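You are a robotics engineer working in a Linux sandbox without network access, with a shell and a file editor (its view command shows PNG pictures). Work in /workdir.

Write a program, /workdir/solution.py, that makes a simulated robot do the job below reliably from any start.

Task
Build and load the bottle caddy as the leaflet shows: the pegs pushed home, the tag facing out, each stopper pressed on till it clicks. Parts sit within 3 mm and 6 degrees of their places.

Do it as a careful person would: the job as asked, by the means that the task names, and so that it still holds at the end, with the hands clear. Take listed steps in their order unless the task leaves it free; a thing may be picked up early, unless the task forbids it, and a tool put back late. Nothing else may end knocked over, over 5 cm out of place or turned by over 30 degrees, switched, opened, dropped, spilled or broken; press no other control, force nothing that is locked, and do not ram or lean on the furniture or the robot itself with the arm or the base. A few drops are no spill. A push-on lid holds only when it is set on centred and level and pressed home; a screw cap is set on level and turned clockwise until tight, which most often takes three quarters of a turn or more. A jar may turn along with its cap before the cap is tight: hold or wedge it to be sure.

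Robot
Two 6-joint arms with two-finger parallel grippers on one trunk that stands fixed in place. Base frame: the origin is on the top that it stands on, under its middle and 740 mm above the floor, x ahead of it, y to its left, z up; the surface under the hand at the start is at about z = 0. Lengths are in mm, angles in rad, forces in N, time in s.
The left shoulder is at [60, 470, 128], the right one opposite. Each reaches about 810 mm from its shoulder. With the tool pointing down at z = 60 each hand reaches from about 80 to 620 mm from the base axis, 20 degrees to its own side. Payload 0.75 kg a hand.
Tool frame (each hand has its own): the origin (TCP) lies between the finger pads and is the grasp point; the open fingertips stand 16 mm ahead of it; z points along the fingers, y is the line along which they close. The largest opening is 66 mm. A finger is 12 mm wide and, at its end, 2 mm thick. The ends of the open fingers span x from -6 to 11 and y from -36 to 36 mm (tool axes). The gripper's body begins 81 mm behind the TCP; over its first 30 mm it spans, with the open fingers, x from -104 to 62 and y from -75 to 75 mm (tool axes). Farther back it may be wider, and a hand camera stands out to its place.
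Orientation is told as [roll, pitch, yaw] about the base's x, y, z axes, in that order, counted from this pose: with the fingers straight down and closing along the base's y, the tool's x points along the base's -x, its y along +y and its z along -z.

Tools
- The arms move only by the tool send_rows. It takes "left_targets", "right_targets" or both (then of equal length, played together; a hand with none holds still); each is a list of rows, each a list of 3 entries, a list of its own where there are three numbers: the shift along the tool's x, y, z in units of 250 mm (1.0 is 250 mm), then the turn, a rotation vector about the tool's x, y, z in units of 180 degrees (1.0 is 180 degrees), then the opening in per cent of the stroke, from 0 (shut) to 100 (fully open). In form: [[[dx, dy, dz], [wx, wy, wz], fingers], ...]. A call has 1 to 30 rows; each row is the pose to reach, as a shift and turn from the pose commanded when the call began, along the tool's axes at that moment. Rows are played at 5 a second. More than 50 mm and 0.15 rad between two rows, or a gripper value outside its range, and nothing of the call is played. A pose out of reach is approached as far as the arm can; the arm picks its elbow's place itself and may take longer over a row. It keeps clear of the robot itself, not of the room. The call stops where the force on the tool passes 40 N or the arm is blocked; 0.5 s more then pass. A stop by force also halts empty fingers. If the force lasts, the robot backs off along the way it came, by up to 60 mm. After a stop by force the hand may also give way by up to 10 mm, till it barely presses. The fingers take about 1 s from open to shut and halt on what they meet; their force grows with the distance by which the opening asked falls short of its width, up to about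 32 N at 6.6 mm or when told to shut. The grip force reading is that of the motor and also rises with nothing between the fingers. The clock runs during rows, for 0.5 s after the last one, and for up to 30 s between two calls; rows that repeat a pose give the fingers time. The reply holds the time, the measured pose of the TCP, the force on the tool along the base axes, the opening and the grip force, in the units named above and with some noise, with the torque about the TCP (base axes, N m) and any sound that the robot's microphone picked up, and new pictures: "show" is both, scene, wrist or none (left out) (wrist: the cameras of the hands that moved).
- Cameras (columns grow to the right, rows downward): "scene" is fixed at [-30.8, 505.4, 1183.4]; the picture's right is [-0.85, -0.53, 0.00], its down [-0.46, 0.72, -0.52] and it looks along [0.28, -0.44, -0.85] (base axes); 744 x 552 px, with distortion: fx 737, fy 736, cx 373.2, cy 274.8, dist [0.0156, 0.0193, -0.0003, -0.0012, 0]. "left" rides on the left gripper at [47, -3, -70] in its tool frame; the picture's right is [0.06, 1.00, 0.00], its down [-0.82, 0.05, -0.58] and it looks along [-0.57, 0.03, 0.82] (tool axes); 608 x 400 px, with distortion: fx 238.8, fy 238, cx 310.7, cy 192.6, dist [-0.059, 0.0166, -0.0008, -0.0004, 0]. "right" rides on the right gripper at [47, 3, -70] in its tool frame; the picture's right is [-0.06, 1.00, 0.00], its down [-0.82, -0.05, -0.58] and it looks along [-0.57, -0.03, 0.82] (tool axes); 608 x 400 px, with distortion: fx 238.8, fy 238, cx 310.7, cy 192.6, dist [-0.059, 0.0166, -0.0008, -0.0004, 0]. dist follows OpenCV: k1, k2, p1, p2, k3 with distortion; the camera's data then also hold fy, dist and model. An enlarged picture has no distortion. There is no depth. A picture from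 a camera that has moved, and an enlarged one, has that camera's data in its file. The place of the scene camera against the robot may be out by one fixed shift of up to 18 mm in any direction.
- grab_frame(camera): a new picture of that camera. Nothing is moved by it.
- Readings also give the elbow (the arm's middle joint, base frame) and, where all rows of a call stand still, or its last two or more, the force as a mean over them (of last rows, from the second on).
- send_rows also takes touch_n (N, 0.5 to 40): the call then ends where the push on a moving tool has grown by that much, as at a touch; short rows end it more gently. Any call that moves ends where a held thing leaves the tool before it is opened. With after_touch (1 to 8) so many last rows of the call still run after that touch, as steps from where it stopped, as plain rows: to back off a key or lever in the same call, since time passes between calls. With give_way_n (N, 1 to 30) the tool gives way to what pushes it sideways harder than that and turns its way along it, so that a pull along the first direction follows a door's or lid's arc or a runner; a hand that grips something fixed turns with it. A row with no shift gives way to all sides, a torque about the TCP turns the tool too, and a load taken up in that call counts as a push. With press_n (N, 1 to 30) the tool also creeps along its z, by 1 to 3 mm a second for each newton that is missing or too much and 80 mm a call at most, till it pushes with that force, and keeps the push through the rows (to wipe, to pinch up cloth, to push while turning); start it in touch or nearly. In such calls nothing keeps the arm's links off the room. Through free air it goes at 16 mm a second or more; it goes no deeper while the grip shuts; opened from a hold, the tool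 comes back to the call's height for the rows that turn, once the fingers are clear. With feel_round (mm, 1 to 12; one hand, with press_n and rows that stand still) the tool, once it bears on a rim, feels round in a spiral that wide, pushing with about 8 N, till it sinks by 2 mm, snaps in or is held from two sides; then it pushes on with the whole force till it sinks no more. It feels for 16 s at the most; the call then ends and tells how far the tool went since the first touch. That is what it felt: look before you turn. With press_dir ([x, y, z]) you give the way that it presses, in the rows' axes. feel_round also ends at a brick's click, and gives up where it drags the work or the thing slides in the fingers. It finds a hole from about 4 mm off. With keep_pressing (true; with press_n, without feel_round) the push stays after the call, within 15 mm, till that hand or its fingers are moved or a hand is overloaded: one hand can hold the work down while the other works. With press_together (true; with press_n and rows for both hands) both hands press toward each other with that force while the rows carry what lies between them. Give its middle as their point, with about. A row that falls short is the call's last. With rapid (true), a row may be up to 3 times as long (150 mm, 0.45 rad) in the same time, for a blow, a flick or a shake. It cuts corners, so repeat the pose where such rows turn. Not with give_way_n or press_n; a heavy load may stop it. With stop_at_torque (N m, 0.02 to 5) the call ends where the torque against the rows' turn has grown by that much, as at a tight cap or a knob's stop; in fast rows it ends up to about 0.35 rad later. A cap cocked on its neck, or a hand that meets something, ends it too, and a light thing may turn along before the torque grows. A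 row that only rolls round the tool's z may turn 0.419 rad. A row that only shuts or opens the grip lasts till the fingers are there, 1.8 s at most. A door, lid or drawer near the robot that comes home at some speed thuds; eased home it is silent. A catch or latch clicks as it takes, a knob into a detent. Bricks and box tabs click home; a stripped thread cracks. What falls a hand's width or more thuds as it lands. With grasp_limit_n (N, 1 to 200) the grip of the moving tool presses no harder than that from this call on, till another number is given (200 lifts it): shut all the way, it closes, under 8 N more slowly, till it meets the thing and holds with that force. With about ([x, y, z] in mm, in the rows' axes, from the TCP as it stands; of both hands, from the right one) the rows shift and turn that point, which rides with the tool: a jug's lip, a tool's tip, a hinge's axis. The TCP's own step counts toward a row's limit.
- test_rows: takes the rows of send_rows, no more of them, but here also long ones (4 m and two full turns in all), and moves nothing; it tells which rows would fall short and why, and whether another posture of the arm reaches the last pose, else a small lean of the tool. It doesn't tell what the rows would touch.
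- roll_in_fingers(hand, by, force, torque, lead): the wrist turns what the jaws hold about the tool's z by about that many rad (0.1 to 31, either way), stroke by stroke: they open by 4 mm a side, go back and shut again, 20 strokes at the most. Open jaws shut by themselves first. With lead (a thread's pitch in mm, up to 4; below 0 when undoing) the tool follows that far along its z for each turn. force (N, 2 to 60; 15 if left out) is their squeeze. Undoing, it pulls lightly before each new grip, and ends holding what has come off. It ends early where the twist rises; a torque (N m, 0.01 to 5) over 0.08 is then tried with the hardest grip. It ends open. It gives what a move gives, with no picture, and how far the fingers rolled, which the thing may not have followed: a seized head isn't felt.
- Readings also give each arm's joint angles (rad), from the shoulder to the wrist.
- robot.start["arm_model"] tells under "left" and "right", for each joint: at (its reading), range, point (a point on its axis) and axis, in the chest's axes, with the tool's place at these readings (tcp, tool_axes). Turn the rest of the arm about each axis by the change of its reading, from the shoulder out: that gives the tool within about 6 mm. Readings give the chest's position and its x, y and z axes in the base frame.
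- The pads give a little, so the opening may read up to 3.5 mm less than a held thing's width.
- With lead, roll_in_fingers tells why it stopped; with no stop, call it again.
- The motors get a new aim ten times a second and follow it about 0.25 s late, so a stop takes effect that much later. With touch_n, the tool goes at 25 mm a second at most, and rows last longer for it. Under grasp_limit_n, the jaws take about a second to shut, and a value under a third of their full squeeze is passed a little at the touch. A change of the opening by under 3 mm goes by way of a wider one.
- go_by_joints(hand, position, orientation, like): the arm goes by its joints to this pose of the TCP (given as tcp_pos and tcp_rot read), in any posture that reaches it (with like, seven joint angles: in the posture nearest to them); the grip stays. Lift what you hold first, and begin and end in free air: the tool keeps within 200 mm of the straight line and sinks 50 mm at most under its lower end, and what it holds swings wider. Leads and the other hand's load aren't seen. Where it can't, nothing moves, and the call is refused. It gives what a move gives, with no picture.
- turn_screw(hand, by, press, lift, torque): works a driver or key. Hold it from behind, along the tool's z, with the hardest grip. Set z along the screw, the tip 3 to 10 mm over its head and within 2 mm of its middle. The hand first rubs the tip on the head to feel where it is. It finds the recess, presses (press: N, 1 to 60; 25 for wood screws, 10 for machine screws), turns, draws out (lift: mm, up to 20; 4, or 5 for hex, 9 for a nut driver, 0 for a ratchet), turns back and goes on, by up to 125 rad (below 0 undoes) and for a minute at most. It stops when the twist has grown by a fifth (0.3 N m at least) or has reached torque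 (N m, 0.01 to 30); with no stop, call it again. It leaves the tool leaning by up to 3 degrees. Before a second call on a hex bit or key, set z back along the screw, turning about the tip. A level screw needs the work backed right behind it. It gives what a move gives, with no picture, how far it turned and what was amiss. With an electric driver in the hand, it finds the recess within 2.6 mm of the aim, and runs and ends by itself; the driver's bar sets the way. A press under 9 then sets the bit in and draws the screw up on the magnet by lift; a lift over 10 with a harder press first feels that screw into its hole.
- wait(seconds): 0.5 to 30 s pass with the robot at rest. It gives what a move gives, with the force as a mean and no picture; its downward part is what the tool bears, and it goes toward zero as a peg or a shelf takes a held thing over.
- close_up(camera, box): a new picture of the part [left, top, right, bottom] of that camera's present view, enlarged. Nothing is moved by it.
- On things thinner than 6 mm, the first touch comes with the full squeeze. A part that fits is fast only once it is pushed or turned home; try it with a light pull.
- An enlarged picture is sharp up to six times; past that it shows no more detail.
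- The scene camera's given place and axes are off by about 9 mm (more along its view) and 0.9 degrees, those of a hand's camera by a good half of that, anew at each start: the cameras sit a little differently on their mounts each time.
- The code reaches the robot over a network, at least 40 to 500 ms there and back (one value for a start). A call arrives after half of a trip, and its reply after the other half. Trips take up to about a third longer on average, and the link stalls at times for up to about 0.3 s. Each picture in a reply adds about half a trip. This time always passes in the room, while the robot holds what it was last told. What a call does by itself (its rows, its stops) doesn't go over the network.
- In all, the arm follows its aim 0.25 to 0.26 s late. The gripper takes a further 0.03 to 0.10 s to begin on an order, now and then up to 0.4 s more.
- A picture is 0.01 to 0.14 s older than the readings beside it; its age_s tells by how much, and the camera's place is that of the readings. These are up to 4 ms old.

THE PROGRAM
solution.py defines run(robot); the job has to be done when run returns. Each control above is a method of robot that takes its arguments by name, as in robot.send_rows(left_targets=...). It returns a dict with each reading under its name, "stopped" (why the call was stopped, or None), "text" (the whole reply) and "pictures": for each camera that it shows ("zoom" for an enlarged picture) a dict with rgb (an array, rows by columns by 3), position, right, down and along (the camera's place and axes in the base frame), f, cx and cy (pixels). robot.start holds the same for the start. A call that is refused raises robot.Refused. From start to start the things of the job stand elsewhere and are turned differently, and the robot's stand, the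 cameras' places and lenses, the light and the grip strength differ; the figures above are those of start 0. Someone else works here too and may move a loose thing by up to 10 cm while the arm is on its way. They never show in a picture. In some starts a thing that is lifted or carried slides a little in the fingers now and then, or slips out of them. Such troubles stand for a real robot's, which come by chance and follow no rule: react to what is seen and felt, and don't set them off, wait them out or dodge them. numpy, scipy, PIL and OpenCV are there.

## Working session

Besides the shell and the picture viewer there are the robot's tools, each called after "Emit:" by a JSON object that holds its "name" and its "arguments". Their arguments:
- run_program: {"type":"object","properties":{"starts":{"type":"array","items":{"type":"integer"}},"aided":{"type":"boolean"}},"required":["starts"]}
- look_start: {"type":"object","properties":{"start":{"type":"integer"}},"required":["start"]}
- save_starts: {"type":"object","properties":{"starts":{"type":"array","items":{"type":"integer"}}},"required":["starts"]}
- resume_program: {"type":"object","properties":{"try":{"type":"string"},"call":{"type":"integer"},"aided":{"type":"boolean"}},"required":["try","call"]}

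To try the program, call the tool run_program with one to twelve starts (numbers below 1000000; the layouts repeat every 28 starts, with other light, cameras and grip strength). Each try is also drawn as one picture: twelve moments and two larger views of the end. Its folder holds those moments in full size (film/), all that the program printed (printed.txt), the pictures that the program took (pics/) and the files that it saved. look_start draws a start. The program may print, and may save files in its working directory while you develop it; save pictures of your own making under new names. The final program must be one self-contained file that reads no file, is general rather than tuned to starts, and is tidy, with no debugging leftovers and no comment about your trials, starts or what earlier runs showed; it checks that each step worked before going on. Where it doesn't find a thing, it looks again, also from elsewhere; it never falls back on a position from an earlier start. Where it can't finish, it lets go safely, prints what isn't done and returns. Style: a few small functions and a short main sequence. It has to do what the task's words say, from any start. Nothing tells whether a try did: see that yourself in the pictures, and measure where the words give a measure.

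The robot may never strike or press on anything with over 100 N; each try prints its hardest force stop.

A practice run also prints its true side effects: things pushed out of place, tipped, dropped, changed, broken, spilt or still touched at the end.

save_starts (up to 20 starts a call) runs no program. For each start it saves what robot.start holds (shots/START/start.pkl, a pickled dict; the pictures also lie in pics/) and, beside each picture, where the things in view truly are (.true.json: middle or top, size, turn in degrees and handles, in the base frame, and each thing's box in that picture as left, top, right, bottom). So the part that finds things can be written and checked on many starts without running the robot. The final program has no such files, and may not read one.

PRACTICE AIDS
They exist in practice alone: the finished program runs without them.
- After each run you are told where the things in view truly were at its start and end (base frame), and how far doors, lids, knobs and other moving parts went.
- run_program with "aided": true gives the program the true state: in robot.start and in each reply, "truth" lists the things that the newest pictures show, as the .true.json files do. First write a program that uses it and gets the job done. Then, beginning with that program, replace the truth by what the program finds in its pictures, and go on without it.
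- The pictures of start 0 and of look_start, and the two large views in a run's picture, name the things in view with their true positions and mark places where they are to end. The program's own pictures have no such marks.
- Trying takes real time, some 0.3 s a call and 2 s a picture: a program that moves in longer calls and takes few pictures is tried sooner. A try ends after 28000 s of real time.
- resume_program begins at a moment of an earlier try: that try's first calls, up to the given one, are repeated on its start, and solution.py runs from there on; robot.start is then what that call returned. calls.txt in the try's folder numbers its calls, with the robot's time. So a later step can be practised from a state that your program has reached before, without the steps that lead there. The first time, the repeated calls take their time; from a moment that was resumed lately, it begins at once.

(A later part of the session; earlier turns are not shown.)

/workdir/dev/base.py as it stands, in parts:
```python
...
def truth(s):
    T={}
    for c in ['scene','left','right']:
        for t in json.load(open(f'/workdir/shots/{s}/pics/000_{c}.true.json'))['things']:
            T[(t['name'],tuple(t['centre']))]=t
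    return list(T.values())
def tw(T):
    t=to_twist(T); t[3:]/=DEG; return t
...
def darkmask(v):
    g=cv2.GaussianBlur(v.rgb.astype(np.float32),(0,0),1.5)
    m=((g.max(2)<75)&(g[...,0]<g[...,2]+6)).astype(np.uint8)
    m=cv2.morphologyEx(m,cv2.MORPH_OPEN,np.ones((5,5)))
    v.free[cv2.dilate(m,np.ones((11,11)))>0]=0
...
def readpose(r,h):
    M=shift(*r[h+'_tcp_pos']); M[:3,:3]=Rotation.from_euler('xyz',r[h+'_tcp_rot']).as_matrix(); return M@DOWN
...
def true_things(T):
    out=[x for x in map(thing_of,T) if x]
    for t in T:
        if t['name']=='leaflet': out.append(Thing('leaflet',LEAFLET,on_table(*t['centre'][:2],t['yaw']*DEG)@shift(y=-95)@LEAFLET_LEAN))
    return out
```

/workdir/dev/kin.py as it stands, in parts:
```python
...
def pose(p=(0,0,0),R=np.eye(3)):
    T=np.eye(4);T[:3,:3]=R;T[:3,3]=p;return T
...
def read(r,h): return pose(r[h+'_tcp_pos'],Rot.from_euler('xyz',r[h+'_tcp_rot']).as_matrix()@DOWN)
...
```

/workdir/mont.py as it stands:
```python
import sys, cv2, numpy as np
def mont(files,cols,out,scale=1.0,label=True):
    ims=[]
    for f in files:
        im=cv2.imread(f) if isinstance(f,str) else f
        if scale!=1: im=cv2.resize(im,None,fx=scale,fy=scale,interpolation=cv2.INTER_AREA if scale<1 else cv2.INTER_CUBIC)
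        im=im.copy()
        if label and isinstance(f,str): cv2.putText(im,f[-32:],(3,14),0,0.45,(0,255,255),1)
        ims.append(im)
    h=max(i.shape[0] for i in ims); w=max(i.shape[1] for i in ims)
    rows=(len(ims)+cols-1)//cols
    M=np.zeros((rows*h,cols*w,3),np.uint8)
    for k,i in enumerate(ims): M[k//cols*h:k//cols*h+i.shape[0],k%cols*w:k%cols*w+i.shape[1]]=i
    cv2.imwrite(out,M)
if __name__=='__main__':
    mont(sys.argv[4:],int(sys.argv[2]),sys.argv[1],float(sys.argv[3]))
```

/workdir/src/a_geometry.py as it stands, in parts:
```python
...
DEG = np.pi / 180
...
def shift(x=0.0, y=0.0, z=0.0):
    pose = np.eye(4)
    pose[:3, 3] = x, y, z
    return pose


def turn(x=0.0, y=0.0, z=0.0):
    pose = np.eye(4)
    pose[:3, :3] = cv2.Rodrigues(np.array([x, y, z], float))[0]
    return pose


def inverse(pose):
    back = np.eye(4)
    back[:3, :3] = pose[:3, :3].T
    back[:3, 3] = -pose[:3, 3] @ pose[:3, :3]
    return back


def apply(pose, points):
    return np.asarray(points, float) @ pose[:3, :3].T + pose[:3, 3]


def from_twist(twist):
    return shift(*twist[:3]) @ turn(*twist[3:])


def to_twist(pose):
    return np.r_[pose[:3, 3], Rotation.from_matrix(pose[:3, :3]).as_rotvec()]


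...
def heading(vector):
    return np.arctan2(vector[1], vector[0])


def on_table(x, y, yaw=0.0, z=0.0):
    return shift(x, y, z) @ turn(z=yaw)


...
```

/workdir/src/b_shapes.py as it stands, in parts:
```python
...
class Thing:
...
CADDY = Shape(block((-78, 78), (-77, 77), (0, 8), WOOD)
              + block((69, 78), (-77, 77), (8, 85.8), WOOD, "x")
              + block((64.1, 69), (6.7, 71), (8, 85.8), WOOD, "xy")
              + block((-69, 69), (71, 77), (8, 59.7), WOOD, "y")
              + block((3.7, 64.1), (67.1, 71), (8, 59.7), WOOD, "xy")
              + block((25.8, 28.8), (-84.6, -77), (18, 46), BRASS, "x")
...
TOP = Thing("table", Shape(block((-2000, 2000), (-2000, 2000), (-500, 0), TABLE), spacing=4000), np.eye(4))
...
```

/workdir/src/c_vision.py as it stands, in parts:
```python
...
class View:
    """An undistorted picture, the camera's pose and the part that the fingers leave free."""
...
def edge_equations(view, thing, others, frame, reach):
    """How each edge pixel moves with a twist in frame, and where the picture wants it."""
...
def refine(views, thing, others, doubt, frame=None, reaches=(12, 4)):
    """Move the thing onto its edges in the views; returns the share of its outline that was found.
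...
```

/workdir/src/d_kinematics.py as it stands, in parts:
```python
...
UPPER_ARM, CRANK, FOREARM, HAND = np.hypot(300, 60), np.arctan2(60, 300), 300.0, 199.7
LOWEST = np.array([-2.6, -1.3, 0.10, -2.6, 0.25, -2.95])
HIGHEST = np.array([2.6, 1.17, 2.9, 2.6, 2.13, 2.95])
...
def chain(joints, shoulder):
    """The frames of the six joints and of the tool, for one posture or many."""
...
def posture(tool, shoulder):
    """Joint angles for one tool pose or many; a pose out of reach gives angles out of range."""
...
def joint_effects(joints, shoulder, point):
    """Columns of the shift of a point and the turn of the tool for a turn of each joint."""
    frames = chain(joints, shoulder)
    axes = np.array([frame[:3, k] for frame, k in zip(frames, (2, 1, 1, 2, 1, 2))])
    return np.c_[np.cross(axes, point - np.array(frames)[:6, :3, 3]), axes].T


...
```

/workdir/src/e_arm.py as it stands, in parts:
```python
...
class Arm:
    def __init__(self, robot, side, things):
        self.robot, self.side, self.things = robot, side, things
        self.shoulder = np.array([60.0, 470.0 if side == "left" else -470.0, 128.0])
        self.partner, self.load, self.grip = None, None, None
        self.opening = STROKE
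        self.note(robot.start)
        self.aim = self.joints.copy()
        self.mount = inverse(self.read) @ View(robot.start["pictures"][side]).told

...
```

Emit:
{"name": "run_program", "arguments": {"starts": [0,1,10,16], "aided": true}}

```text
start 0: the program ran to its end; ended at 257 s after 176 calls; force stops 0; side effects: none; picture: runs/009_start0/film.png
truly, at the start (base frame, mm): bottle caddy middle [303.0, 1.0, 43.0], turned 67.0 degrees; cross divider middle [339.0, 215.0, 41.0], turned 2.0 degrees; handle board middle [394.0, 217.0, 92.0], turned -88.0 degrees; chalk tag middle [290.0, 214.0, 39.0], turned -88.0 degrees; locking peg middle [485.0, 135.0, 9.0], turned -25.0 degrees; locking peg middle [486.0, 227.0, 9.0], turned -27.0 degrees; small brown bottle middle [310.0, -170.0, 89.0], turned 133.0 degrees; small brown bottle middle [554.0, -291.0, 89.0], turned 74.0 degrees; small green bottle middle [358.0, -320.0, 89.0], turned 9.0 degrees; small green bottle middle [457.0, -133.0, 89.0], turned 166.0 degrees; yellow stopper middle [402.0, -494.0, 14.0], turned 35.0 degrees; yellow stopper middle [292.0, -271.0, 14.0], turned 45.0 degrees; white stopper middle [387.0, -250.0, 14.0], turned -138.0 degrees; white stopper middle [141.0, -87.0, 14.0], turned 58.0 degrees; slotted board stand middle [344.0, 215.0, 15.0], turned -88.0 degrees; leaflet middle [638.0, 9.0, 133.0], turned -91.0 degrees
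truly, at the end (base frame, mm): bottle caddy middle [385.0, 31.0, 43.0], turned 72.0 degrees; cross divider middle [110.0, 292.0, 41.0], turned -16.0 degrees; handle board middle [174.0, 319.0, 92.0], turned -106.0 degrees; chalk tag middle [61.0, 305.0, 39.0], turned -106.0 degrees; locking peg middle [486.0, 138.0, 9.0], turned -21.0 degrees; locking peg middle [486.0, 227.0, 9.0], turned -27.0 degrees; small brown bottle middle [310.0, -170.0, 89.0], turned 133.0 degrees; small brown bottle middle [554.0, -291.0, 89.0], turned 74.0 degrees; small green bottle middle [358.0, -320.0, 89.0], turned 9.0 degrees; small green bottle middle [457.0, -133.0, 89.0], turned 166.0 degrees; yellow stopper middle [402.0, -494.0, 14.0], turned 35.0 degrees; yellow stopper middle [292.0, -271.0, 14.0], turned 45.0 degrees; white stopper middle [387.0, -250.0, 14.0], turned -138.0 degrees; white stopper middle [141.0, -87.0, 14.0], turned 58.0 degrees; stopper block middle [338.0, -415.0, 8.0], turned -90.0 degrees; slotted board stand middle [114.0, 291.0, 15.0], turned -106.0 degrees
[-1.3   0.58  0.4  -0.01  2.12  0.44] [-0.01  0.02 -0.05  0.01  0.03 -0.01] None []
[-0.93  0.97  0.2  -0.13  2.03  0.66] [-0.14 -0.14  0.06  0.05  0.04 -0.09] None ['left hand out of reach, approached as far as the arm can']
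[-1.33  0.53  0.46  0.26  2.11  1.27] [ 0.23  0.31 -0.2  -0.32 -0.04 -0.67] None ['left hand out of reach, approached as far as the arm can']
[-0.9   0.59  0.83 -0.28  1.85  1.39] [ 0.12 -0.12  0.64 -0.35 -0.64 -0.28] None []
[ 0.09 -0.18  2.09 -1.05  1.72  1.04] [-1.15 -0.91  0.96 -1.   -1.58 -0.19] None ['left hand out of reach, approached as far as the arm can']
[-1.19 -1.03  2.61  0.37  0.97 -0.84] [-0.75  0.94 -0.4   0.2   0.17 -1.7 ] None []
[-1.81 -0.6   2.15  0.32  1.35 -2.36] [ 0.06  0.67 -0.48 -0.05 -0.14 -0.7 ] None ['left hand out of reach, approached as far as the arm can']
[-1.43  0.01  1.54  0.33  1.41 -2.  ] [ 0.13  0.39 -0.32 -0.17  0.02 -0.58] None []
[-1.02  0.49  1.19 -0.08  1.35 -2.45] [ 0.09  0.1   0.18 -0.21 -0.33 -0.46] None []
[-0.63  0.41  0.82 -0.42  1.84 -2.37] [ 0.1  -0.35  1.02 -0.19 -0.72 -0.27] None []
[-1.02  0.56  0.86  0.02  1.48 -1.71] [ 0.48 -0.7   1.16 -0.68 -0.49 -1.34] None ['left hand out of reach, approached as far as the arm can']
[-0.66  0.92  0.2  -0.61  1.91 -2.05] [ 0.13 -1.08  1.84 -0.06 -0.93 -1.  ] None []
[-1.93 -0.2   1.59  0.59  1.67 -1.48] [ 1.28  0.48 -0.27 -1.19 -0.28 -1.57] None ['left hand out of reach, approached as far as the arm can']
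[-0.5   0.98  0.2  -0.9   1.94 -1.4 ] [-0.48 -0.9   2.29 -2.14 -1.56  0.11] None ['left hand out of reach, approached as far as the arm can']
[-0.94  0.76  0.2  -0.46  1.96 -0.74] [ 0.08 -1.02  2.31 -0.84 -1.71 -2.31] None ['left hand out of reach, approached as far as the arm can']
[-1.77  0.2   1.32  0.61  1.73 -1.18] [ 1.58  0.58  0.14 -2.1  -0.07 -1.16] None []
[-1.72  0.75  0.2   0.47  2.1  -0.51] [ 0.86 -0.5   2.24 -3.54 -1.02 -1.75] None ['left hand out of reach, approached as far as the arm can']
[-1.16  0.98  0.2  -0.18  2.07  2.36] [ 0.33 -0.88  1.93 -1.7  -1.88 -5.44] None ['left hand out of reach, approached as far as the arm can']
[-0.16 -0.9   2.14  0.8   1.78 -1.56] [-0.07 -0.02  0.02  0.03  0.05 -0.04] None []
[ 1.62 -1.15  2.29 -0.53  1.57 -1.55] [ 0.13 -0.01  0.02 -0.06  0.06  0.09] None []
[ 0.67  0.91  0.2   0.44  1.95 -0.61] [ 0.   -0.03  0.06 -0.   -0.03 -0.01] None []
284.1893813610077 15.522529222

start 1: the program ran to its end; ended at 245 s after 171 calls; force stops 0; side effects: none; picture: runs/009_start1/film.png
truly, at the start (base frame, mm): bottle caddy middle [229.0, 10.0, 43.0], turned 178.0 degrees; cross divider middle [233.0, 312.0, 41.0], turned -8.0 degrees; handle board middle [287.0, 304.0, 92.0], turned -98.0 degrees; chalk tag middle [184.0, 319.0, 39.0], turned -98.0 degrees; locking peg middle [144.0, 169.0, 9.0], turned 143.0 degrees; locking peg middle [274.0, 150.0, 9.0], turned 19.0 degrees; small brown bottle middle [441.0, -197.0, 89.0], turned 155.0 degrees; small brown bottle middle [114.0, -124.0, 89.0], turned 14.0 degrees; small green bottle middle [400.0, -448.0, 89.0], turned -62.0 degrees; small green bottle middle [344.0, -204.0, 89.0], turned 49.0 degrees; yellow stopper middle [300.0, -118.0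, 14.0], turned 89.0 degrees; yellow stopper middle [165.0, -283.0, 14.0], turned -119.0 degrees; white stopper middle [218.0, -167.0, 14.0], turned 13.0 degrees; white stopper middle [79.0, -352.0, 14.0], turned 66.0 degrees; leaflet middle [474.0, 151.0, 133.0], turned -80.0 degrees; stopper block middle [238.0, -365.0, 8.0], turned -90.0 degrees
truly, at the end (base frame, mm): bottle caddy middle [229.0, 10.0, 43.0], turned 178.0 degrees; cross divider middle [233.0, 312.0, 41.0], turned -8.0 degrees; handle board middle [287.0, 304.0, 92.0], turned -98.0 degrees; chalk tag middle [184.0, 319.0, 39.0], turned -98.0 degrees; locking peg middle [144.0, 169.0, 9.0], turned 143.0 degrees; locking peg middle [274.0, 150.0, 9.0], turned 19.0 degrees; small brown bottle middle [441.0, -197.0, 89.0], turned 155.0 degrees; small brown bottle middle [114.0, -124.0, 89.0], turned 14.0 degrees; small green bottle middle [400.0, -448.0, 89.0], turned -62.0 degrees; small green bottle middle [344.0, -204.0, 89.0], turned 49.0 degrees; yellow stopper middle [300.0, -118.0, 14.0], turned 89.0 degrees; yellow stopper middle [165.0, -283.0, 14.0], turned -119.0 degrees; white stopper middle [218.0, -167.0, 14.0], turned 13.0 degrees; white stopper middle [79.0, -352.0, 14.0], turned 66.0 degrees; stopper block middle [238.0, -365.0, 8.0], turned -90.0 degrees; slotted board stand middle [238.0, 311.0, 15.0], turned -98.0 degrees
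[-0.93  0.97  0.2  -0.13  2.03  0.66] [ 0.01 -0.06  0.15  0.01 -0.08  0.01] None []
[ 0.31 -1.06  2.16  0.49  1.71  0.24] [-0.09 -0.01  0.    0.04  0.03 -0.07] None []
243.89659237861633 2.807367545

start 10: the program ran to its end; ended at 275 s after 173 calls; force stops 0; side effects: none; picture: runs/009_start10/film.png
truly, at the start (base frame, mm): bottle caddy middle [245.0, 78.0, 43.0], turned -168.0 degrees; cross divider middle [201.0, 273.0, 41.0], turned -8.0 degrees; handle board middle [256.0, 265.0, 92.0], turned -98.0 degrees; chalk tag middle [152.0, 280.0, 39.0], turned -98.0 degrees; locking peg middle [407.0, 405.0, 9.0], turned -82.0 degrees; locking peg middle [400.0, 136.0, 9.0], turned -146.0 degrees; small brown bottle middle [292.0, -67.0, 89.0], turned 75.0 degrees; small brown bottle middle [395.0, -5.0, 89.0], turned 92.0 degrees; small green bottle middle [397.0, -93.0, 89.0], turned 73.0 degrees; small green bottle middle [487.0, -280.0, 89.0], turned 85.0 degrees; yellow stopper middle [181.0, -109.0, 14.0], turned -61.0 degrees; yellow stopper middle [320.0, -189.0, 14.0], turned -4.0 degrees; white stopper middle [174.0, -269.0, 14.0], turned 125.0 degrees; white stopper middle [65.0, -321.0, 14.0], turned -131.0 degrees; slotted board stand middle [206.0, 272.0, 15.0], turned -98.0 degrees; leaflet middle [586.0, 6.0, 133.0], turned -88.0 degrees
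truly, at the end (base frame, mm): bottle caddy middle [245.0, 78.0, 43.0], turned -168.0 degrees; cross divider middle [201.0, 273.0, 41.0], turned -8.0 degrees; handle board middle [256.0, 265.0, 92.0], turned -98.0 degrees; chalk tag middle [152.0, 280.0, 39.0], turned -98.0 degrees; locking peg middle [407.0, 405.0, 9.0], turned -82.0 degrees; locking peg middle [400.0, 136.0, 9.0], turned -146.0 degrees; small brown bottle middle [292.0, -67.0, 89.0], turned 75.0 degrees; small brown bottle middle [395.0, -5.0, 89.0], turned 92.0 degrees; small green bottle middle [397.0, -93.0, 89.0], turned 73.0 degrees; small green bottle middle [487.0, -280.0, 89.0], turned 85.0 degrees; yellow stopper middle [181.0, -109.0, 14.0], turned -61.0 degrees; yellow stopper middle [320.0, -189.0, 14.0], turned -4.0 degrees; white stopper middle [174.0, -269.0, 14.0], turned 125.0 degrees; white stopper middle [65.0, -321.0, 14.0], turned -131.0 degrees; stopper block middle [288.0, -365.0, 8.0], turned -90.0 degrees; slotted board stand middle [206.0, 272.0, 15.0], turned -98.0 degrees
[ 0.31 -1.06  2.16  0.49  1.71  0.24] [-0.07 -0.01  0.02  0.02  0.02 -0.06] None []
[1.18 0.81 0.2  0.03 1.86 2.61] [ 0.01 -0.04  0.09 -0.01 -0.05 -0.  ] None []
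[0.95 0.77 0.2  0.04 2.07 2.93] [ 0.   -0.04  0.08 -0.01 -0.04 -0.  ] None []
[ 1.18  0.93  0.2  -0.12  1.91 -0.8 ] [ 0.   -0.03  0.06 -0.01 -0.03  0.01] None []
[ 1.33  0.9   0.2  -0.07  1.86 -1.89] [ 0.   -0.03  0.05 -0.01 -0.02  0.  ] None []
269.5519516468048 2.93020455

start 16: the program ran to its end; ended at 289 s after 171 calls; force stops 3, the hardest at 40 N; side effects: none; picture: runs/009_start16/film.png
truly, at the start (base frame, mm): bottle caddy middle [292.0, 87.0, 43.0], turned -100.0 degrees; cross divider middle [317.0, 308.0, 41.0], turned -10.0 degrees; handle board middle [371.0, 298.0, 92.0], turned -100.0 degrees; chalk tag middle [268.0, 317.0, 39.0], turned -100.0 degrees; locking peg middle [362.0, 469.0, 9.0], turned -96.0 degrees; locking peg middle [127.0, 305.0, 9.0], turned 96.0 degrees; small brown bottle middle [242.0, -135.0, 89.0], turned 101.0 degrees; small brown bottle middle [332.0, -138.0, 89.0], turned 14.0 degrees; small green bottle middle [266.0, -468.0, 89.0], turned 19.0 degrees; small green bottle middle [10.0, -338.0, 89.0], turned -128.0 degrees; yellow stopper middle [483.0, -217.0, 14.0], turned 5.0 degrees; yellow stopper middle [253.0, -204.0, 14.0], turned -166.0 degrees; white stopper middle [124.0, -231.0, 14.0], turned 67.0 degrees; white stopper middle [215.0, -277.0, 14.0], turned -132.0 degrees; leaflet middle [569.0, 83.0, 133.0], turned -86.0 degrees; stopper block middle [288.0, -365.0, 8.0], turned -90.0 degrees
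truly, at the end (base frame, mm): bottle caddy middle [292.0, 87.0, 43.0], turned -100.0 degrees; cross divider middle [317.0, 308.0, 41.0], turned -10.0 degrees; handle board middle [371.0, 298.0, 92.0], turned -100.0 degrees; chalk tag middle [268.0, 317.0, 39.0], turned -100.0 degrees; locking peg middle [362.0, 469.0, 9.0], turned -96.0 degrees; locking peg middle [127.0, 305.0, 9.0], turned 96.0 degrees; small brown bottle middle [242.0, -135.0, 89.0], turned 101.0 degrees; small brown bottle middle [332.0, -138.0, 89.0], turned 14.0 degrees; small green bottle middle [266.0, -468.0, 89.0], turned 19.0 degrees; small green bottle middle [10.0, -338.0, 89.0], turned -128.0 degrees; yellow stopper middle [253.0, -204.0, 14.0], turned -166.0 degrees; white stopper middle [124.0, -231.0, 14.0], turned 67.0 degrees; white stopper middle [215.0, -277.0, 14.0], turned -132.0 degrees; slotted board stand middle [322.0, 307.0, 15.0], turned -100.0 degrees; dial thermometer middle [288.0, 775.0, 43.0], turned -90.0 degrees; thermometer block middle [288.0, 775.0, 33.0], turned -90.0 degrees
[0.95 0.77 0.2  0.04 2.07 2.93] [ 0.01 -0.02  0.07 -0.01 -0.04 -0.  ] None []
[ 1.18  0.93  0.2  -0.12  1.91 -0.8 ] [ 0.   -0.05  0.12 -0.01 -0.06  0.01] None []
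[ 0.84  0.92  0.2   0.46  1.97 -0.26] [ 0.   -0.03  0.09 -0.02 -0.04 -0.02] None []
[ 1.11  0.86  0.46  0.07  1.5  -1.67] [ 0.    0.09 -0.13  0.    0.1   0.  ] stopped in row 6 (right hand): the force on the tool passed its limit at 40 N (the readings are from after the stop); the commanded pose is now the measured one ['stopped in row 6 (right hand)']
[ 1.52  0.13  1.22 -0.27  1.71 -1.32] [-0.35  0.81 -0.9   0.3  -0.01 -0.3 ] None ['right hand out of reach, approached as far as the arm can']
[ 1.46  0.06  1.43 -0.17  1.27 -0.45] [-0.3   0.88 -1.12  0.22  0.4  -0.98] stopped in row 3 (right hand): the force on the tool passed its limit at 40 N (the readings are from after the stop); the commanded pose is now the measured one ['right hand out of reach, approached as far as the arm can', 'stopped in row 3 (right hand)']
[ 1.62 -1.15  2.29 -0.53  1.57 -1.55] [-0.43  2.04 -1.96  0.56  0.15  0.11] None ['right hand out of reach, approached as far as the arm can']
[ 1.55  0.08  2.2  -1.45  0.43 -2.34] [-0.35  0.82 -1.94  1.48  1.32  0.89] None ['right hand out of reach, approached as far as the arm can']
[-0.16 -0.9   2.14  0.8   1.78 -1.56] [ 1.36  1.78 -1.83 -0.74  0.01  0.21] stopped in row 2 (right hand): the force on the tool passed its limit at 40 N (the readings are from after the stop); the commanded pose is now the measured one ['stopped in row 2 (right hand)']
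[ 0.62 -1.08  2.42  0.38  1.36 -1.83] [ 0.22  1.48 -2.04 -0.01  0.69  0.36] stopped in row 15 (right hand): the arm was blocked; the commanded pose is now the measured one ['stopped in row 15 (right hand)']
282.55428528785706 2.884905022
```

```bash
cd /workdir
cat > dev/t2.py <<'E'
exec(open('/workdir/dev/base.py').read())
for s in (1,10,16):
    st,log,fine=pickle.load(open(f'/workdir/runs/009_start{s}/log.pkl','rb'))
    print(s,st['chest position'],st['chest axes'])
    for j in (0,2,3,4):
        print(j,' '.join(f"{g[j]:.1f}" for jj,c,g in fine if jj==j))
        print('   others range',np.ptp([g for jj,c,g in fine if jj==j],axis=0))
print(' ',' '.join(f"{c:.1f}" for jj,c,g in fine if jj==0))
print(log[0][2]['text'])
E
python3 dev/t2.py
```

```text
1 [0.1, -0.1, 128.0] [[1.0, 0.0, 0.0], [0.0, 1.0, 0.0], [0.0, 0.0, 1.0]]
0 -3.0 -3.4 -1.8 -0.5 2.2 3.1 3.6 7.0 12.5 12.5 13.9 15.4 17.7 17.9 17.9 17.9 17.5 17.3 16.6 14.7 14.5 10.8 10.0 8.7 7.3 5.8 4.2
   others range [21.37  2.03 13.96  3.79 11.77  9.01]
2 4.0 4.8 5.7 5.8 6.0 6.4 6.7 11.9 10.4 13.0 17.7 19.2 19.4 20.0 16.7 17.2 17.4 17.0 15.1 14.8 15.3 13.8 11.6 10.8 10.3 6.9 5.1
   others range [ 3.17  2.85 15.94  4.06  9.95  6.88]
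3 4.3 4.3 4.3 4.3 10.2 10.2 10.2 10.2 9.9 18.5 18.5 18.5 18.5 18.5 20.4 20.4 20.4 20.4 20.4 20.4 17.5 17.5 12.1 11.4 11.4 11.4 11.4
   others range [ 1.48  1.57  5.02 16.07  5.44  2.56]
4 -2.2 -2.2 -1.9 -1.6 -2.3 1.5 0.4 1.2 14.9 15.2 15.4 15.4 15.4 15.1 14.5 14.2 13.9 13.6 13.9 13.9 14.5 14.8 14.2 10.6 10.7 10.9 -2.6
   others range [ 1.39  1.93  3.05  4.01 17.99  1.6 ]
10 [0.1, 0.1, 128.0] [[1.0, 0.0, 0.0], [0.0, 1.0, 0.0], [0.0, 0.0, 1.0]]
0 -4.4 -2.7 0.3 0.5 4.6 5.0 7.5 7.5 11.2 10.9 10.8 11.4 12.6 16.4 16.4 16.4 16.4 15.7 12.0 11.2 11.4 12.3 11.4 9.5 6.8 6.8 4.2
   others range [20.79 10.06  5.04  7.24  4.61 10.6 ]
2 2.8 1.5 1.5 1.5 5.3 7.7 7.0 10.0 11.3 12.2 12.8 13.5 18.5 18.1 18.1 17.5 18.6 18.1 17.9 18.3 13.3 12.7 12.7 12.0 10.6 5.7 4.8
   others range [ 5.55  4.44 17.08  4.8  11.35  5.87]
3 7.0 7.0 7.5 7.5 7.5 16.3 16.3 14.5 14.5 14.5 23.7 22.8 22.8 22.8 23.8 23.8 23.8 23.8 23.8 16.0 16.0 16.0 16.0 16.0 16.0 16.0 7.7
   others range [ 1.55  1.34  7.52 16.73  3.12  9.33]
4 3.6 3.9 3.8 3.8 3.6 3.1 11.1 11.5 11.4 10.8 12.3 11.8 11.9 11.9 12.8 12.8 12.6 12.9 13.0 13.4 13.7 9.2 9.1 8.9 7.8 6.0 6.0
   others range [ 0.84  3.51  6.19  4.32 10.59  2.98]
16 [-0.2, -0.1, 128.1] [[1.0, 0.0, 0.0], [0.0, 1.0, 0.0], [0.0, 0.0, 1.0]]
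0 3.7 3.6 4.1 3.8 5.0 6.2 6.7 9.1 9.5 14.1 15.2 16.5 17.0 19.5 19.6 19.5 19.3 19.6 18.5 16.8 16.6 14.8 13.3 11.9 10.5 7.8 7.2
   others range [15.99  8.8   4.69  4.49  4.7  12.55]
2 0.1 -0.5 6.1 6.5 7.0 6.3 6.1 7.7 8.4 8.7 17.0 16.9 17.3 17.6 17.6 17.4 16.9 16.7 16.7 15.8 14.5 13.4 9.8 7.6 6.7 4.6 2.8
   others range [ 6.08  2.89 18.14  4.97  9.84  6.4 ]
3 2.0 2.0 6.5 6.5 7.4 6.3 6.3 10.9 10.9 10.9 14.9 16.1 16.1 18.1 19.8 19.8 19.8 18.8 18.8 18.8 15.8 15.8 15.8 15.8 6.2 6.2 5.6
   others range [ 1.14  3.1   5.33 17.83  9.04  6.78]
4 -0.6 -0.3 1.2 1.4 1.3 1.3 0.4 0.4 1.6 14.2 14.5 14.8 14.5 14.5 14.3 14.3 14.2 14.5 15.3 15.1 15.6 13.9 14.4 13.6 12.7 10.9 6.7
   others range [ 1.41  2.02  7.2   5.75 16.18  1.86]
  1.5 3.0 4.5 6.0 7.5 9.0 10.5 12.0 13.5 15.0 16.5 18.0 19.5 21.0 19.5 18.0 16.5 15.0 13.5 12.0 10.5 9.0 7.5 6.0 4.5 3.0 1.5
time_s: 7.9
left_tcp_pos: [253.0, 273.4, 309.2]
left_tcp_rot: [0.096, -0.553, -1.292]
left_wrist_force: [4.7, -2.6, 5.9]
left_mean force: [4.95, -2.23, 6.02]
left_moment: [0.34, 0.19, -0.02]
left_gripper_width: 66.0
left_grasp_force: 0.0
left_joint angles: [0.607, -0.581, 0.0, 1.927, 0.269, 1.302, -0.663]
left_elbow: [-33.8, 536.0, 411.9]
right_tcp_pos: [300.7, -469.1, 297.0]
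right_tcp_rot: [0.0, 0.002, 0.002]
right_wrist_force: [6.7, 1.1, 4.1]
right_mean force: [7.55, 0.75, 4.09]
right_moment: [0.04, -0.21, -0.01]
right_gripper_width: 66.0
right_grasp_force: 0.1
right_joint angles: [0.003, -0.365, 0.0, 1.71, 0.0, 1.799, 0.002]
right_elbow: [9.1, -470.1, 429.9]
left joints allow a turn about the tool's z of: [2.269, -3.665]
chest position: [-0.2, -0.1, 128.1]
chest axes: [[1.0, 0.0, 0.0], [0.0, 1.0, 0.0], [0.0, 0.0, 1.0]]
```

```bash
cd /workdir && sed -i 's/LOWEST = np.array(\[-2.6, -1.3, 0.10,/LOWEST = np.array([-2.6, -1.3, 0.45,/' src/d_kinematics.py && cat > dev/t3.py <<'E'
exec(open('/workdir/dev/base.py').read())
out={}
for s,sides in ((1,'lr'),(10,'lr'),(16,'lr'),(0,'r')):
    st,log,fine=pickle.load(open(f'/workdir/runs/009_start{s}/log.pkl','rb'))
    base=true_things(truth(s))
    for side,q,r in log:
        if side[0] not in sides or side not in r['pictures']: continue
        things=base if s else true_things(r['truth'])
        c0=[t for t in things if t.shape is CADDY]
        if not c0: continue
        c0=c0[0]; v=View(r['pictures'][side]); darkmask(v); T=readpose(r,side)
        c=Thing('c',CADDY,c0.pose.copy()); oth=[TOP]+[t for t in things if t is not c0]
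        sc=refine([v],c,oth,[8,8,8,3,3,3],shift(*T[:3,3]),(40,12,4,3))
        J,off,scs,outl=edge_equations(v,c,oth,c.pose,3)
        good=(scs*np.exp(-off**2)).max(1)>.1
        E=c0.pose@inverse(c.pose)   # true = E @ told
        out.setdefault((s,side),[]).append(dict(T=T,told=v.told,seen=c.pose,true=c0.pose,H=J[good].T@J[good],sc=sc,n=good.sum(),q=q))
pickle.dump(out,open('/workdir/dev/cal.pkl','wb'))
for k,L in out.items():
    e=np.array([tw(inverse(shift(*d['T'][:3,3]))@d['true']@inverse(d['seen'])@shift(*d['T'][:3,3])) for d in L if d['sc']>.6])
    print(k,len(L),len(e),e.mean(0),e.std(0),np.sort([d['sc'] for d in L])[:6])
E
time python3 dev/t3.py
```

```text
(1, 'left') 28 24 [ 5.79  8.17 -3.22  2.25  0.51 -2.6 ] [4.71 4.   2.43 1.74 1.07 0.8 ] [0.28 0.45 0.46 0.57 0.7  0.78]
(1, 'right') 28 25 [-2.1  -1.3   4.88  1.14  0.74 -1.08] [5.49 3.72 2.63 0.67 0.41 0.28] [0.38 0.59 0.6  0.62 0.63 0.66]
(10, 'left') 28 28 [ 1.48  2.3   3.2   1.44 -0.91 -1.93] [5.58 4.52 2.39 0.92 0.7  0.35] [0.71 0.71 0.71 0.74 0.8  0.81]
(10, 'right') 28 25 [ 3.26 -6.98  5.53 -1.49  0.43 -1.1 ] [1.77 2.13 2.05 0.87 1.15 0.75] [0.46 0.46 0.46 0.68 0.69 0.75]
(16, 'left') 28 26 [-5.74  2.93  9.46 -1.72  1.97  1.46] [5.74 4.29 3.2  0.63 0.8  0.53] [0.57 0.59 0.63 0.63 0.64 0.66]
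(16, 'right') 28 22 [-0.6  -7.51  4.26  1.58  4.96 -3.05] [3.81 2.42 4.91 0.73 0.68 1.06] [0.37 0.49 0.49 0.53 0.55 0.59]
(0, 'right') 28 26 [ 0.96 -7.39  3.79 -0.08  1.49 -0.  ] [6.18 5.42 2.61 0.9  1.02 0.91] [0.08 0.51 0.64 0.67 0.74 0.75]
real	0m43.863s
user	0m42.230s
sys	0m1.542s
```

```bash
cd /workdir && cat > dev/t4.py <<'E'
exec(open('/workdir/dev/base.py').read())
from scipy.optimize import least_squares
out=pickle.load(open('/workdir/dev/cal.pkl','rb'))
def grav(q,sh):
    F=chain(q,sh); tau=np.zeros(6)
    for k,(p,m) in {1:((0,0,200),.8),2:((0,0,110),.35),3:((0,0,250),.4),4:((0,0,45),.12),5:((0,0,100),.6)}.items():
        tau[:k+1]+=-joint_effects(q,sh,apply(F[k],p))[2,:k+1]*m*9.81e-3
    return tau
def model(p,d,sh):
    q=d['qr']
    T=shift(*sh)@from_twist(p['base'])@chain(q+p['off']+p['flex']*d['tau']+p['gain']*(q-d['qm'])+p['back']*np.tanh(d['tau']/.05)+p['dir']*d['dir']+p['sin']*np.sin(2*q)+p['cos']*np.cos(2*q),np.zeros(3))[6]
    return T,T@from_twist(p['cam'])@inverse(d['T'])@d['told']
PR=dict(off=[.04]*6,cam=[6]*3+[.01]*3,lm=[.4,.4,.005],base=[10]*3+[.02]*3,flex=[1e-6,.01,.01,.03,.03,1e-6],gain=[.02]*6,back=[.01]*6,dir=[.01]*6,sin=[.01]*6,cos=[.01]*6)
for (s,side),L in out.items():
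    sh=np.array([60,470 if side=='left' else -470,128.])
    for i,d in enumerate(L): d['qr']=posture(d['T'],sh); d['tau']=grav(d['qr'],sh); d['dir']=np.sign(d['qr']-L[max(i-1,0)]['qr'])
    L=[d for d in L if d['sc']>.6 and d['n']>150]
    for d in L:
        d['qm']=np.mean([e['qr'] for e in L],0)
        C=np.linalg.inv(d['H'])*1.0+np.diag([.3]*3+[.002]*3)**2; d['W']=np.linalg.cholesky(np.linalg.inv(C)).T
    print('==',s,side,len(L))
    for use in (['off'],['off','base'],['off','flex'],['off','back'],['off','dir'],['off','gain'],['off','sin','cos'],['off','flex','back','dir']):
        use=use+['cam','lm']
        def unpack(x):
            p={k:np.zeros(len(v)) for k,v in PR.items()}; i=0
            for k in use: p[k]=x[i:i+len(PR[k])]*PR[k]; i+=len(PR[k])
            return p
        def errs(p): return np.array([to_twist(inverse(d['seen'])@d['told']@inverse(model(p,d,sh)[1])@d['true']@on_table(*p['lm'])) for d in L])
        f=lambda x:np.r_[np.einsum('nij,nj->ni',[d['W'] for d in L],errs(unpack(x))).ravel(),x]
        x=np.zeros(sum(len(PR[k]) for k in use)); w=1
        for it in range(4):
            r=f(x)
            if it<2: J=np.array([(f(x+e*1e-3)-r)/1e-3 for e in np.eye(len(x))]).T
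            w=np.ones(len(r))
            if it: w[:-len(x)]=1/(1+(r[:-len(x)]/3)**2)
            x-=np.linalg.solve((J.T*w)@J,(J.T*w)@r)
        p=unpack(x); e=errs(p); e[:,3:]/=DEG
        print(use[:-2],'%.2f'%np.mean(abs(f(x)[:-len(x)])),np.median(abs(e),0)*1.48, *([p[k]/DEG for k in use[:-2]] if len(use)==6 or len(use)==3 else []), p['cam'][:3] if len(use)==6 else '')
E
time python3 dev/t4.py
```

```text
== 1 left 24
['off'] 1.22 [0.49 0.65 0.58 0.36 0.25 0.07] [ 1.21  0.32 -0.21 -0.2   2.75  2.79] 
['off', 'base'] 1.08 [0.42 0.65 0.6  0.2  0.15 0.07] 
['off', 'flex'] 1.16 [0.54 0.64 0.62 0.33 0.22 0.07] 
['off', 'back'] 1.20 [0.47 0.62 0.53 0.35 0.23 0.08] 
['off', 'dir'] 1.22 [0.42 0.67 0.53 0.35 0.25 0.11] 
['off', 'gain'] 1.16 [0.48 0.47 0.68 0.38 0.23 0.07] 
['off', 'sin', 'cos'] 1.10 [0.48 0.63 0.54 0.35 0.23 0.07] 
['off', 'flex', 'back', 'dir'] 1.15 [0.53 0.5  0.62 0.32 0.23 0.07] [ 1.18  0.62 -0.04 -0.17  2.67  2.84] [ 0.   -0.03 -0.05 -0.3  -0.13  0.  ] [ 0.    0.04 -0.   -0.01 -0.03  0.  ] [-0.02 -0.   -0.02 -0.02 -0.02 -0.  ] [-3.21 -2.57  1.87]
== 1 right 25
['off'] 0.83 [0.32 0.35 0.23 0.17 0.36 0.07] [-0.09 -0.26  0.1   0.84 -0.62  0.97] 
['off', 'base'] 0.66 [0.33 0.29 0.15 0.16 0.22 0.09] 
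['off', 'flex'] 0.80 [0.44 0.35 0.26 0.18 0.29 0.09] 
['off', 'back'] 0.81 [0.33 0.27 0.31 0.17 0.31 0.08] 
['off', 'dir'] 0.81 [0.38 0.24 0.31 0.17 0.34 0.05] 
['off', 'gain'] 0.80 [0.39 0.36 0.2  0.19 0.28 0.07] 
['off', 'sin', 'cos'] 0.78 [0.39 0.21 0.22 0.18 0.28 0.09] 
['off', 'flex', 'back', 'dir'] 0.78 [0.34 0.34 0.28 0.18 0.26 0.07] [-0.13 -0.48 -0.02  0.89 -0.55  0.99] [0.   0.02 0.04 0.29 0.04 0.  ] [ 0.   -0.03 -0.    0.01  0.01  0.  ] [0.02 0.   0.   0.02 0.   0.  ] [ 6.29 -0.62 -3.41]
== 10 left 28
['off'] 1.12 [0.44 0.31 0.38 0.19 0.48 0.1 ] [0.39 0.18 0.21 0.59 0.66 2.28] 
['off', 'base'] 0.78 [0.34 0.22 0.39 0.16 0.13 0.09] 
['off', 'flex'] 1.04 [0.49 0.25 0.39 0.16 0.45 0.08] 
['off', 'back'] 1.10 [0.49 0.29 0.36 0.22 0.48 0.1 ] 
['off', 'dir'] 1.12 [0.42 0.28 0.39 0.21 0.48 0.1 ] 
['off', 'gain'] 1.09 [0.53 0.3  0.45 0.16 0.46 0.11] 
['off', 'sin', 'cos'] 1.06 [0.51 0.29 0.5  0.17 0.42 0.07] 
['off', 'flex', 'back', 'dir'] 1.04 [0.43 0.25 0.43 0.18 0.42 0.08] [ 0.37  0.42 -0.21  0.6   0.62  2.22] [ 0.   -0.02  0.07 -0.44 -0.34  0.  ] [ 0.    0.03 -0.01  0.02  0.02  0.  ] [ 0.   -0.01  0.02 -0.02  0.01  0.02] [-6.15  1.78 -5.73]
== 10 right 25
['off'] 0.99 [0.67 0.74 0.62 0.29 0.17 0.11] [-0.26  0.47 -0.45 -0.79  1.89  1.48] 
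['off', 'base'] 0.95 [0.56 0.67 0.68 0.26 0.16 0.15] 
['off', 'flex'] 0.90 [0.69 0.51 0.48 0.33 0.18 0.1 ] 
['off', 'back'] 0.90 [0.69 0.5  0.54 0.28 0.17 0.1 ] 
['off', 'dir'] 0.97 [0.78 0.64 0.57 0.29 0.18 0.12] 
['off', 'gain'] 0.98 [0.69 0.65 0.83 0.28 0.17 0.12] 
['off', 'sin', 'cos'] 0.83 [0.52 0.47 0.51 0.25 0.22 0.11] 
['off', 'flex', 'back', 'dir'] 0.88 [0.69 0.6  0.48 0.32 0.2  0.11] [-0.26  0.58  0.25 -0.77  1.8   1.51] [ 0.   -0.02 -0.16  0.1   0.23  0.  ] [ 0.    0.03  0.02 -0.06  0.03  0.  ] [ 0.01  0.   -0.01 -0.   -0.01  0.01] [ 0.43 -0.34 -8.96]
== 16 left 26
['off'] 0.94 [0.49 0.45 0.36 0.2  0.32 0.08] [ 0.6  -0.22  0.03 -2.3  -0.64 -1.19] 
['off', 'base'] 0.72 [0.36 0.21 0.4  0.12 0.2  0.09] 
['off', 'flex'] 0.95 [0.47 0.46 0.31 0.18 0.3  0.09] 
['off', 'back'] 0.94 [0.44 0.4  0.35 0.19 0.3  0.08] 
['off', 'dir'] 0.91 [0.49 0.33 0.36 0.21 0.3  0.08] 
['off', 'gain'] 0.96 [0.43 0.36 0.29 0.18 0.3  0.08] 
['off', 'sin', 'cos'] 0.95 [0.43 0.31 0.27 0.19 0.31 0.1 ] 
['off', 'flex', 'back', 'dir'] 0.93 [0.53 0.35 0.38 0.18 0.31 0.08] [ 0.59 -0.56  0.05 -2.3  -0.66 -1.17] [0.   0.03 0.03 0.24 0.03 0.  ] [ 0.   -0.03  0.   -0.01 -0.01  0.  ] [ 0.01  0.   -0.02 -0.01  0.01 -0.01] [-0.19 -5.16 -9.9 ]
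== 16 right 22
['off'] 1.42 [0.7  0.41 0.48 0.16 0.12 0.3 ] [-1.84 -0.49  0.31  4.73  0.57  2.88] 
['off', 'base'] 1.40 [0.66 0.39 0.41 0.15 0.11 0.32] 
['off', 'flex'] 1.39 [0.62 0.49 0.36 0.17 0.17 0.28] 
['off', 'back'] 1.37 [0.49 0.63 0.47 0.15 0.13 0.32] 
['off', 'dir'] 1.42 [0.68 0.39 0.49 0.13 0.13 0.29] 
['off', 'gain'] 1.20 [0.5  0.34 0.38 0.21 0.17 0.24] 
['off', 'sin', 'cos'] 1.16 [0.51 0.34 0.21 0.19 0.22 0.38] 
['off', 'flex', 'back', 'dir'] 1.32 [0.42 0.41 0.31 0.19 0.17 0.29] [-1.83 -1.29  1.19  4.69  0.58  2.86] [ 0.    0.05 -0.09  0.2   0.3   0.  ] [ 0.   -0.08  0.07  0.06 -0.16  0.  ] [0.   0.01 0.03 0.   0.01 0.03] [ 0.72  3.19 -2.85]
== 0 right 25
['off'] 2.10 [0.65 0.51 0.62 0.41 0.17 0.14] [-0.94 -0.2  -0.08  1.64  1.32 -0.78] 
['off', 'base'] 1.82 [0.74 0.56 0.52 0.19 0.09 0.14] 
['off', 'flex'] 2.04 [0.59 0.48 0.86 0.45 0.12 0.15] 
['off', 'back'] 1.86 [0.5  0.51 0.68 0.45 0.15 0.16] 
['off', 'dir'] 2.06 [0.61 0.56 0.47 0.43 0.18 0.14] 
['off', 'gain'] 1.96 [0.63 0.46 0.92 0.39 0.11 0.14] 
['off', 'sin', 'cos'] 1.83 [0.54 0.6  0.49 0.35 0.11 0.11] 
['off', 'flex', 'back', 'dir'] 1.74 [0.49 0.37 0.78 0.48 0.13 0.13] [-0.96 -0.91  0.45  1.66  1.31 -0.81] [ 0.    0.01 -0.09  0.34 -0.03  0.  ] [ 0.    0.56  0.03 -0.06  0.03  0.  ] [-0.   -0.01 -0.02 -0.01 -0.02  0.02] [ 7.01 -1.43 -3.14]
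real	0m24.313s
user	0m24.184s
sys	0m0.073s
```

```bash
cd /workdir && python3 - <<'E'
s=open('dev/t4.py').read()
s=s.replace("for use in (['off'],['off','base'],['off','flex'],['off','back'],['off','dir'],['off','gain'],['off','sin','cos'],['off','flex','back','dir']):","for use in (['off','tilt'],['off','tilt','base'],['off','tilt','flex'],['off','tilt','sin','cos'],['off','tilt','gain'],['off','tilt','back']):")
s=s.replace("@on_table(*p['lm'])","@on_table(*p['lm'])@inverse(turn(z=heading(d['true'][:3,0])))@from_twist(np.r_[0,0,p['tilt'],0])@turn(z=heading(d['true'][:3,0]))").replace("PR=dict(","PR=dict(tilt=[2,.01,.01],")
s=s.replace("*([p[k]/DEG for k in use[:-2]] if len(use)==6 or len(use)==3 else []), p['cam'][:3] if len(use)==6 else ''","p['tilt']/[1,DEG,DEG],p[use[-3]]/DEG if use[-3] in('flex','gain') else ''")
s=s.replace("for (s,side),L in out.items():","for (s,side),L in list(out.items())[:6]:")
open('dev/t5.py','w').write(s)
E
python3 dev/t5.py
```

```text
== 1 left 24
['off', 'tilt'] 1.10 [0.47 0.72 0.62 0.21 0.16 0.07] [-0.95 -0.1   0.19] 
['off', 'tilt', 'base'] 1.08 [0.42 0.65 0.6  0.2  0.15 0.07] [-0.03 -0.02 -0.01] 
['off', 'tilt', 'flex'] 1.07 [0.49 0.63 0.53 0.19 0.14 0.07] [ 0.9  -0.22  0.13] [ 0.   -0.02  0.01 -0.33 -0.24  0.  ]
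['off', 'tilt', 'sin', 'cos'] 0.92 [0.48 0.6  0.44 0.19 0.12 0.05] [-1.13 -0.19  0.19] 
['off', 'tilt', 'gain'] 1.02 [0.41 0.48 0.58 0.21 0.11 0.07] [ 0.04 -0.24  0.15] [-0.12  0.01  0.14  0.13  0.14  0.01]
['off', 'tilt', 'back'] 1.10 [0.46 0.67 0.58 0.22 0.16 0.07] [-0.71 -0.12  0.18] 
== 1 right 25
['off', 'tilt'] 0.68 [0.34 0.37 0.19 0.16 0.22 0.1 ] [ 1.04 -0.   -0.25] 
['off', 'tilt', 'base'] 0.66 [0.33 0.29 0.15 0.16 0.22 0.09] [ 0.   -0.   -0.04] 
['off', 'tilt', 'flex'] 0.69 [0.35 0.36 0.14 0.12 0.2  0.09] [ 0.68 -0.04 -0.23] [0.   0.01 0.   0.14 0.02 0.  ]
['off', 'tilt', 'sin', 'cos'] 0.67 [0.36 0.31 0.15 0.12 0.23 0.1 ] [ 0.6  -0.07 -0.23] 
['off', 'tilt', 'gain'] 0.68 [0.35 0.37 0.17 0.12 0.21 0.08] [ 0.92 -0.06 -0.22] [ 0.09  0.11  0.03 -0.04  0.01 -0.02]
['off', 'tilt', 'back'] 0.68 [0.31 0.36 0.21 0.15 0.22 0.09] [ 1.02 -0.01 -0.24] 
== 10 left 28
['off', 'tilt'] 0.79 [0.32 0.28 0.4  0.16 0.12 0.09] [-1.38 -0.13  0.38] 
['off', 'tilt', 'base'] 0.78 [0.34 0.22 0.39 0.16 0.13 0.09] [-0.03 -0.03  0.06] 
['off', 'tilt', 'flex'] 0.75 [0.35 0.24 0.33 0.15 0.1  0.09] [-0.25 -0.21  0.33] [ 0.   -0.02  0.07 -0.24 -0.22  0.  ]
['off', 'tilt', 'sin', 'cos'] 0.75 [0.36 0.16 0.4  0.12 0.1  0.08] [-1.43 -0.18  0.34] 
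['off', 'tilt', 'gain'] 0.75 [0.38 0.2  0.32 0.13 0.09 0.1 ] [-1.13 -0.2   0.34] [-0.04 -0.01  0.11  0.08  0.06 -0.  ]
['off', 'tilt', 'back'] 0.79 [0.32 0.28 0.4  0.16 0.12 0.09] [-1.38 -0.13  0.38] 
== 10 right 25
['off', 'tilt'] 0.97 [0.55 0.68 0.61 0.26 0.17 0.13] [1.02 0.08 0.06] 
['off', 'tilt', 'base'] 0.95 [0.56 0.67 0.68 0.26 0.16 0.15] [ 0.04 -0.02 -0.02] 
['off', 'tilt', 'flex'] 0.89 [0.69 0.5  0.48 0.26 0.15 0.1 ] [0.59 0.1  0.05] [ 0.   -0.01 -0.16 -0.16  0.34  0.  ]
['off', 'tilt', 'sin', 'cos'] 0.78 [0.46 0.42 0.43 0.26 0.15 0.12] [1.03 0.11 0.11] 
['off', 'tilt', 'gain'] 0.93 [0.7  0.6  0.61 0.24 0.14 0.12] [ 2.47  0.18 -0.02] [-0.01 -0.04  0.01  0.22  0.08  0.01]
['off', 'tilt', 'back'] 0.90 [0.72 0.56 0.47 0.26 0.15 0.1 ] [0.54 0.06 0.01] 
== 16 left 26
['off', 'tilt'] 0.81 [0.51 0.3  0.4  0.14 0.22 0.09] [-0.01  0.23 -0.17] 
['off', 'tilt', 'base'] 0.72 [0.36 0.21 0.4  0.12 0.2  0.09] [-0.02  0.03 -0.05] 
['off', 'tilt', 'flex'] 0.84 [0.62 0.31 0.43 0.15 0.21 0.08] [-0.27  0.27 -0.14] [ 0.    0.03  0.03  0.14 -0.05  0.  ]
['off', 'tilt', 'sin', 'cos'] 0.84 [0.45 0.29 0.43 0.16 0.26 0.07] [ 0.65  0.22 -0.16] 
['off', 'tilt', 'gain'] 0.85 [0.41 0.35 0.32 0.16 0.24 0.08] [-0.06  0.27 -0.14] [ 0.19  0.28  0.04 -0.08  0.05  0.01]
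['off', 'tilt', 'back'] 0.81 [0.5  0.33 0.42 0.15 0.21 0.09] [ 0.03  0.24 -0.16] 
== 16 right 22
['off', 'tilt'] 1.42 [0.67 0.42 0.59 0.16 0.12 0.35] [-2.06 -0.35  0.17] 
['off', 'tilt', 'base'] 1.40 [0.66 0.39 0.41 0.15 0.11 0.32] [ 0.01 -0.04  0.01] 
['off', 'tilt', 'flex'] 1.37 [0.65 0.42 0.28 0.11 0.17 0.32] [-0.98 -0.22  0.15] [ 0.    0.04 -0.02  0.29 -0.24  0.  ]
['off', 'tilt', 'sin', 'cos'] 1.12 [0.54 0.35 0.28 0.14 0.12 0.35] [-2.84 -0.47  0.04] 
['off', 'tilt', 'gain'] 1.16 [0.49 0.36 0.37 0.22 0.15 0.23] [-3.72 -0.37  0.09] [-0.1   0.15 -0.04 -0.3  -0.01  0.18]
['off', 'tilt', 'back'] 1.32 [0.51 0.55 0.44 0.13 0.12 0.39] [-2.87 -0.45  0.14] 
```

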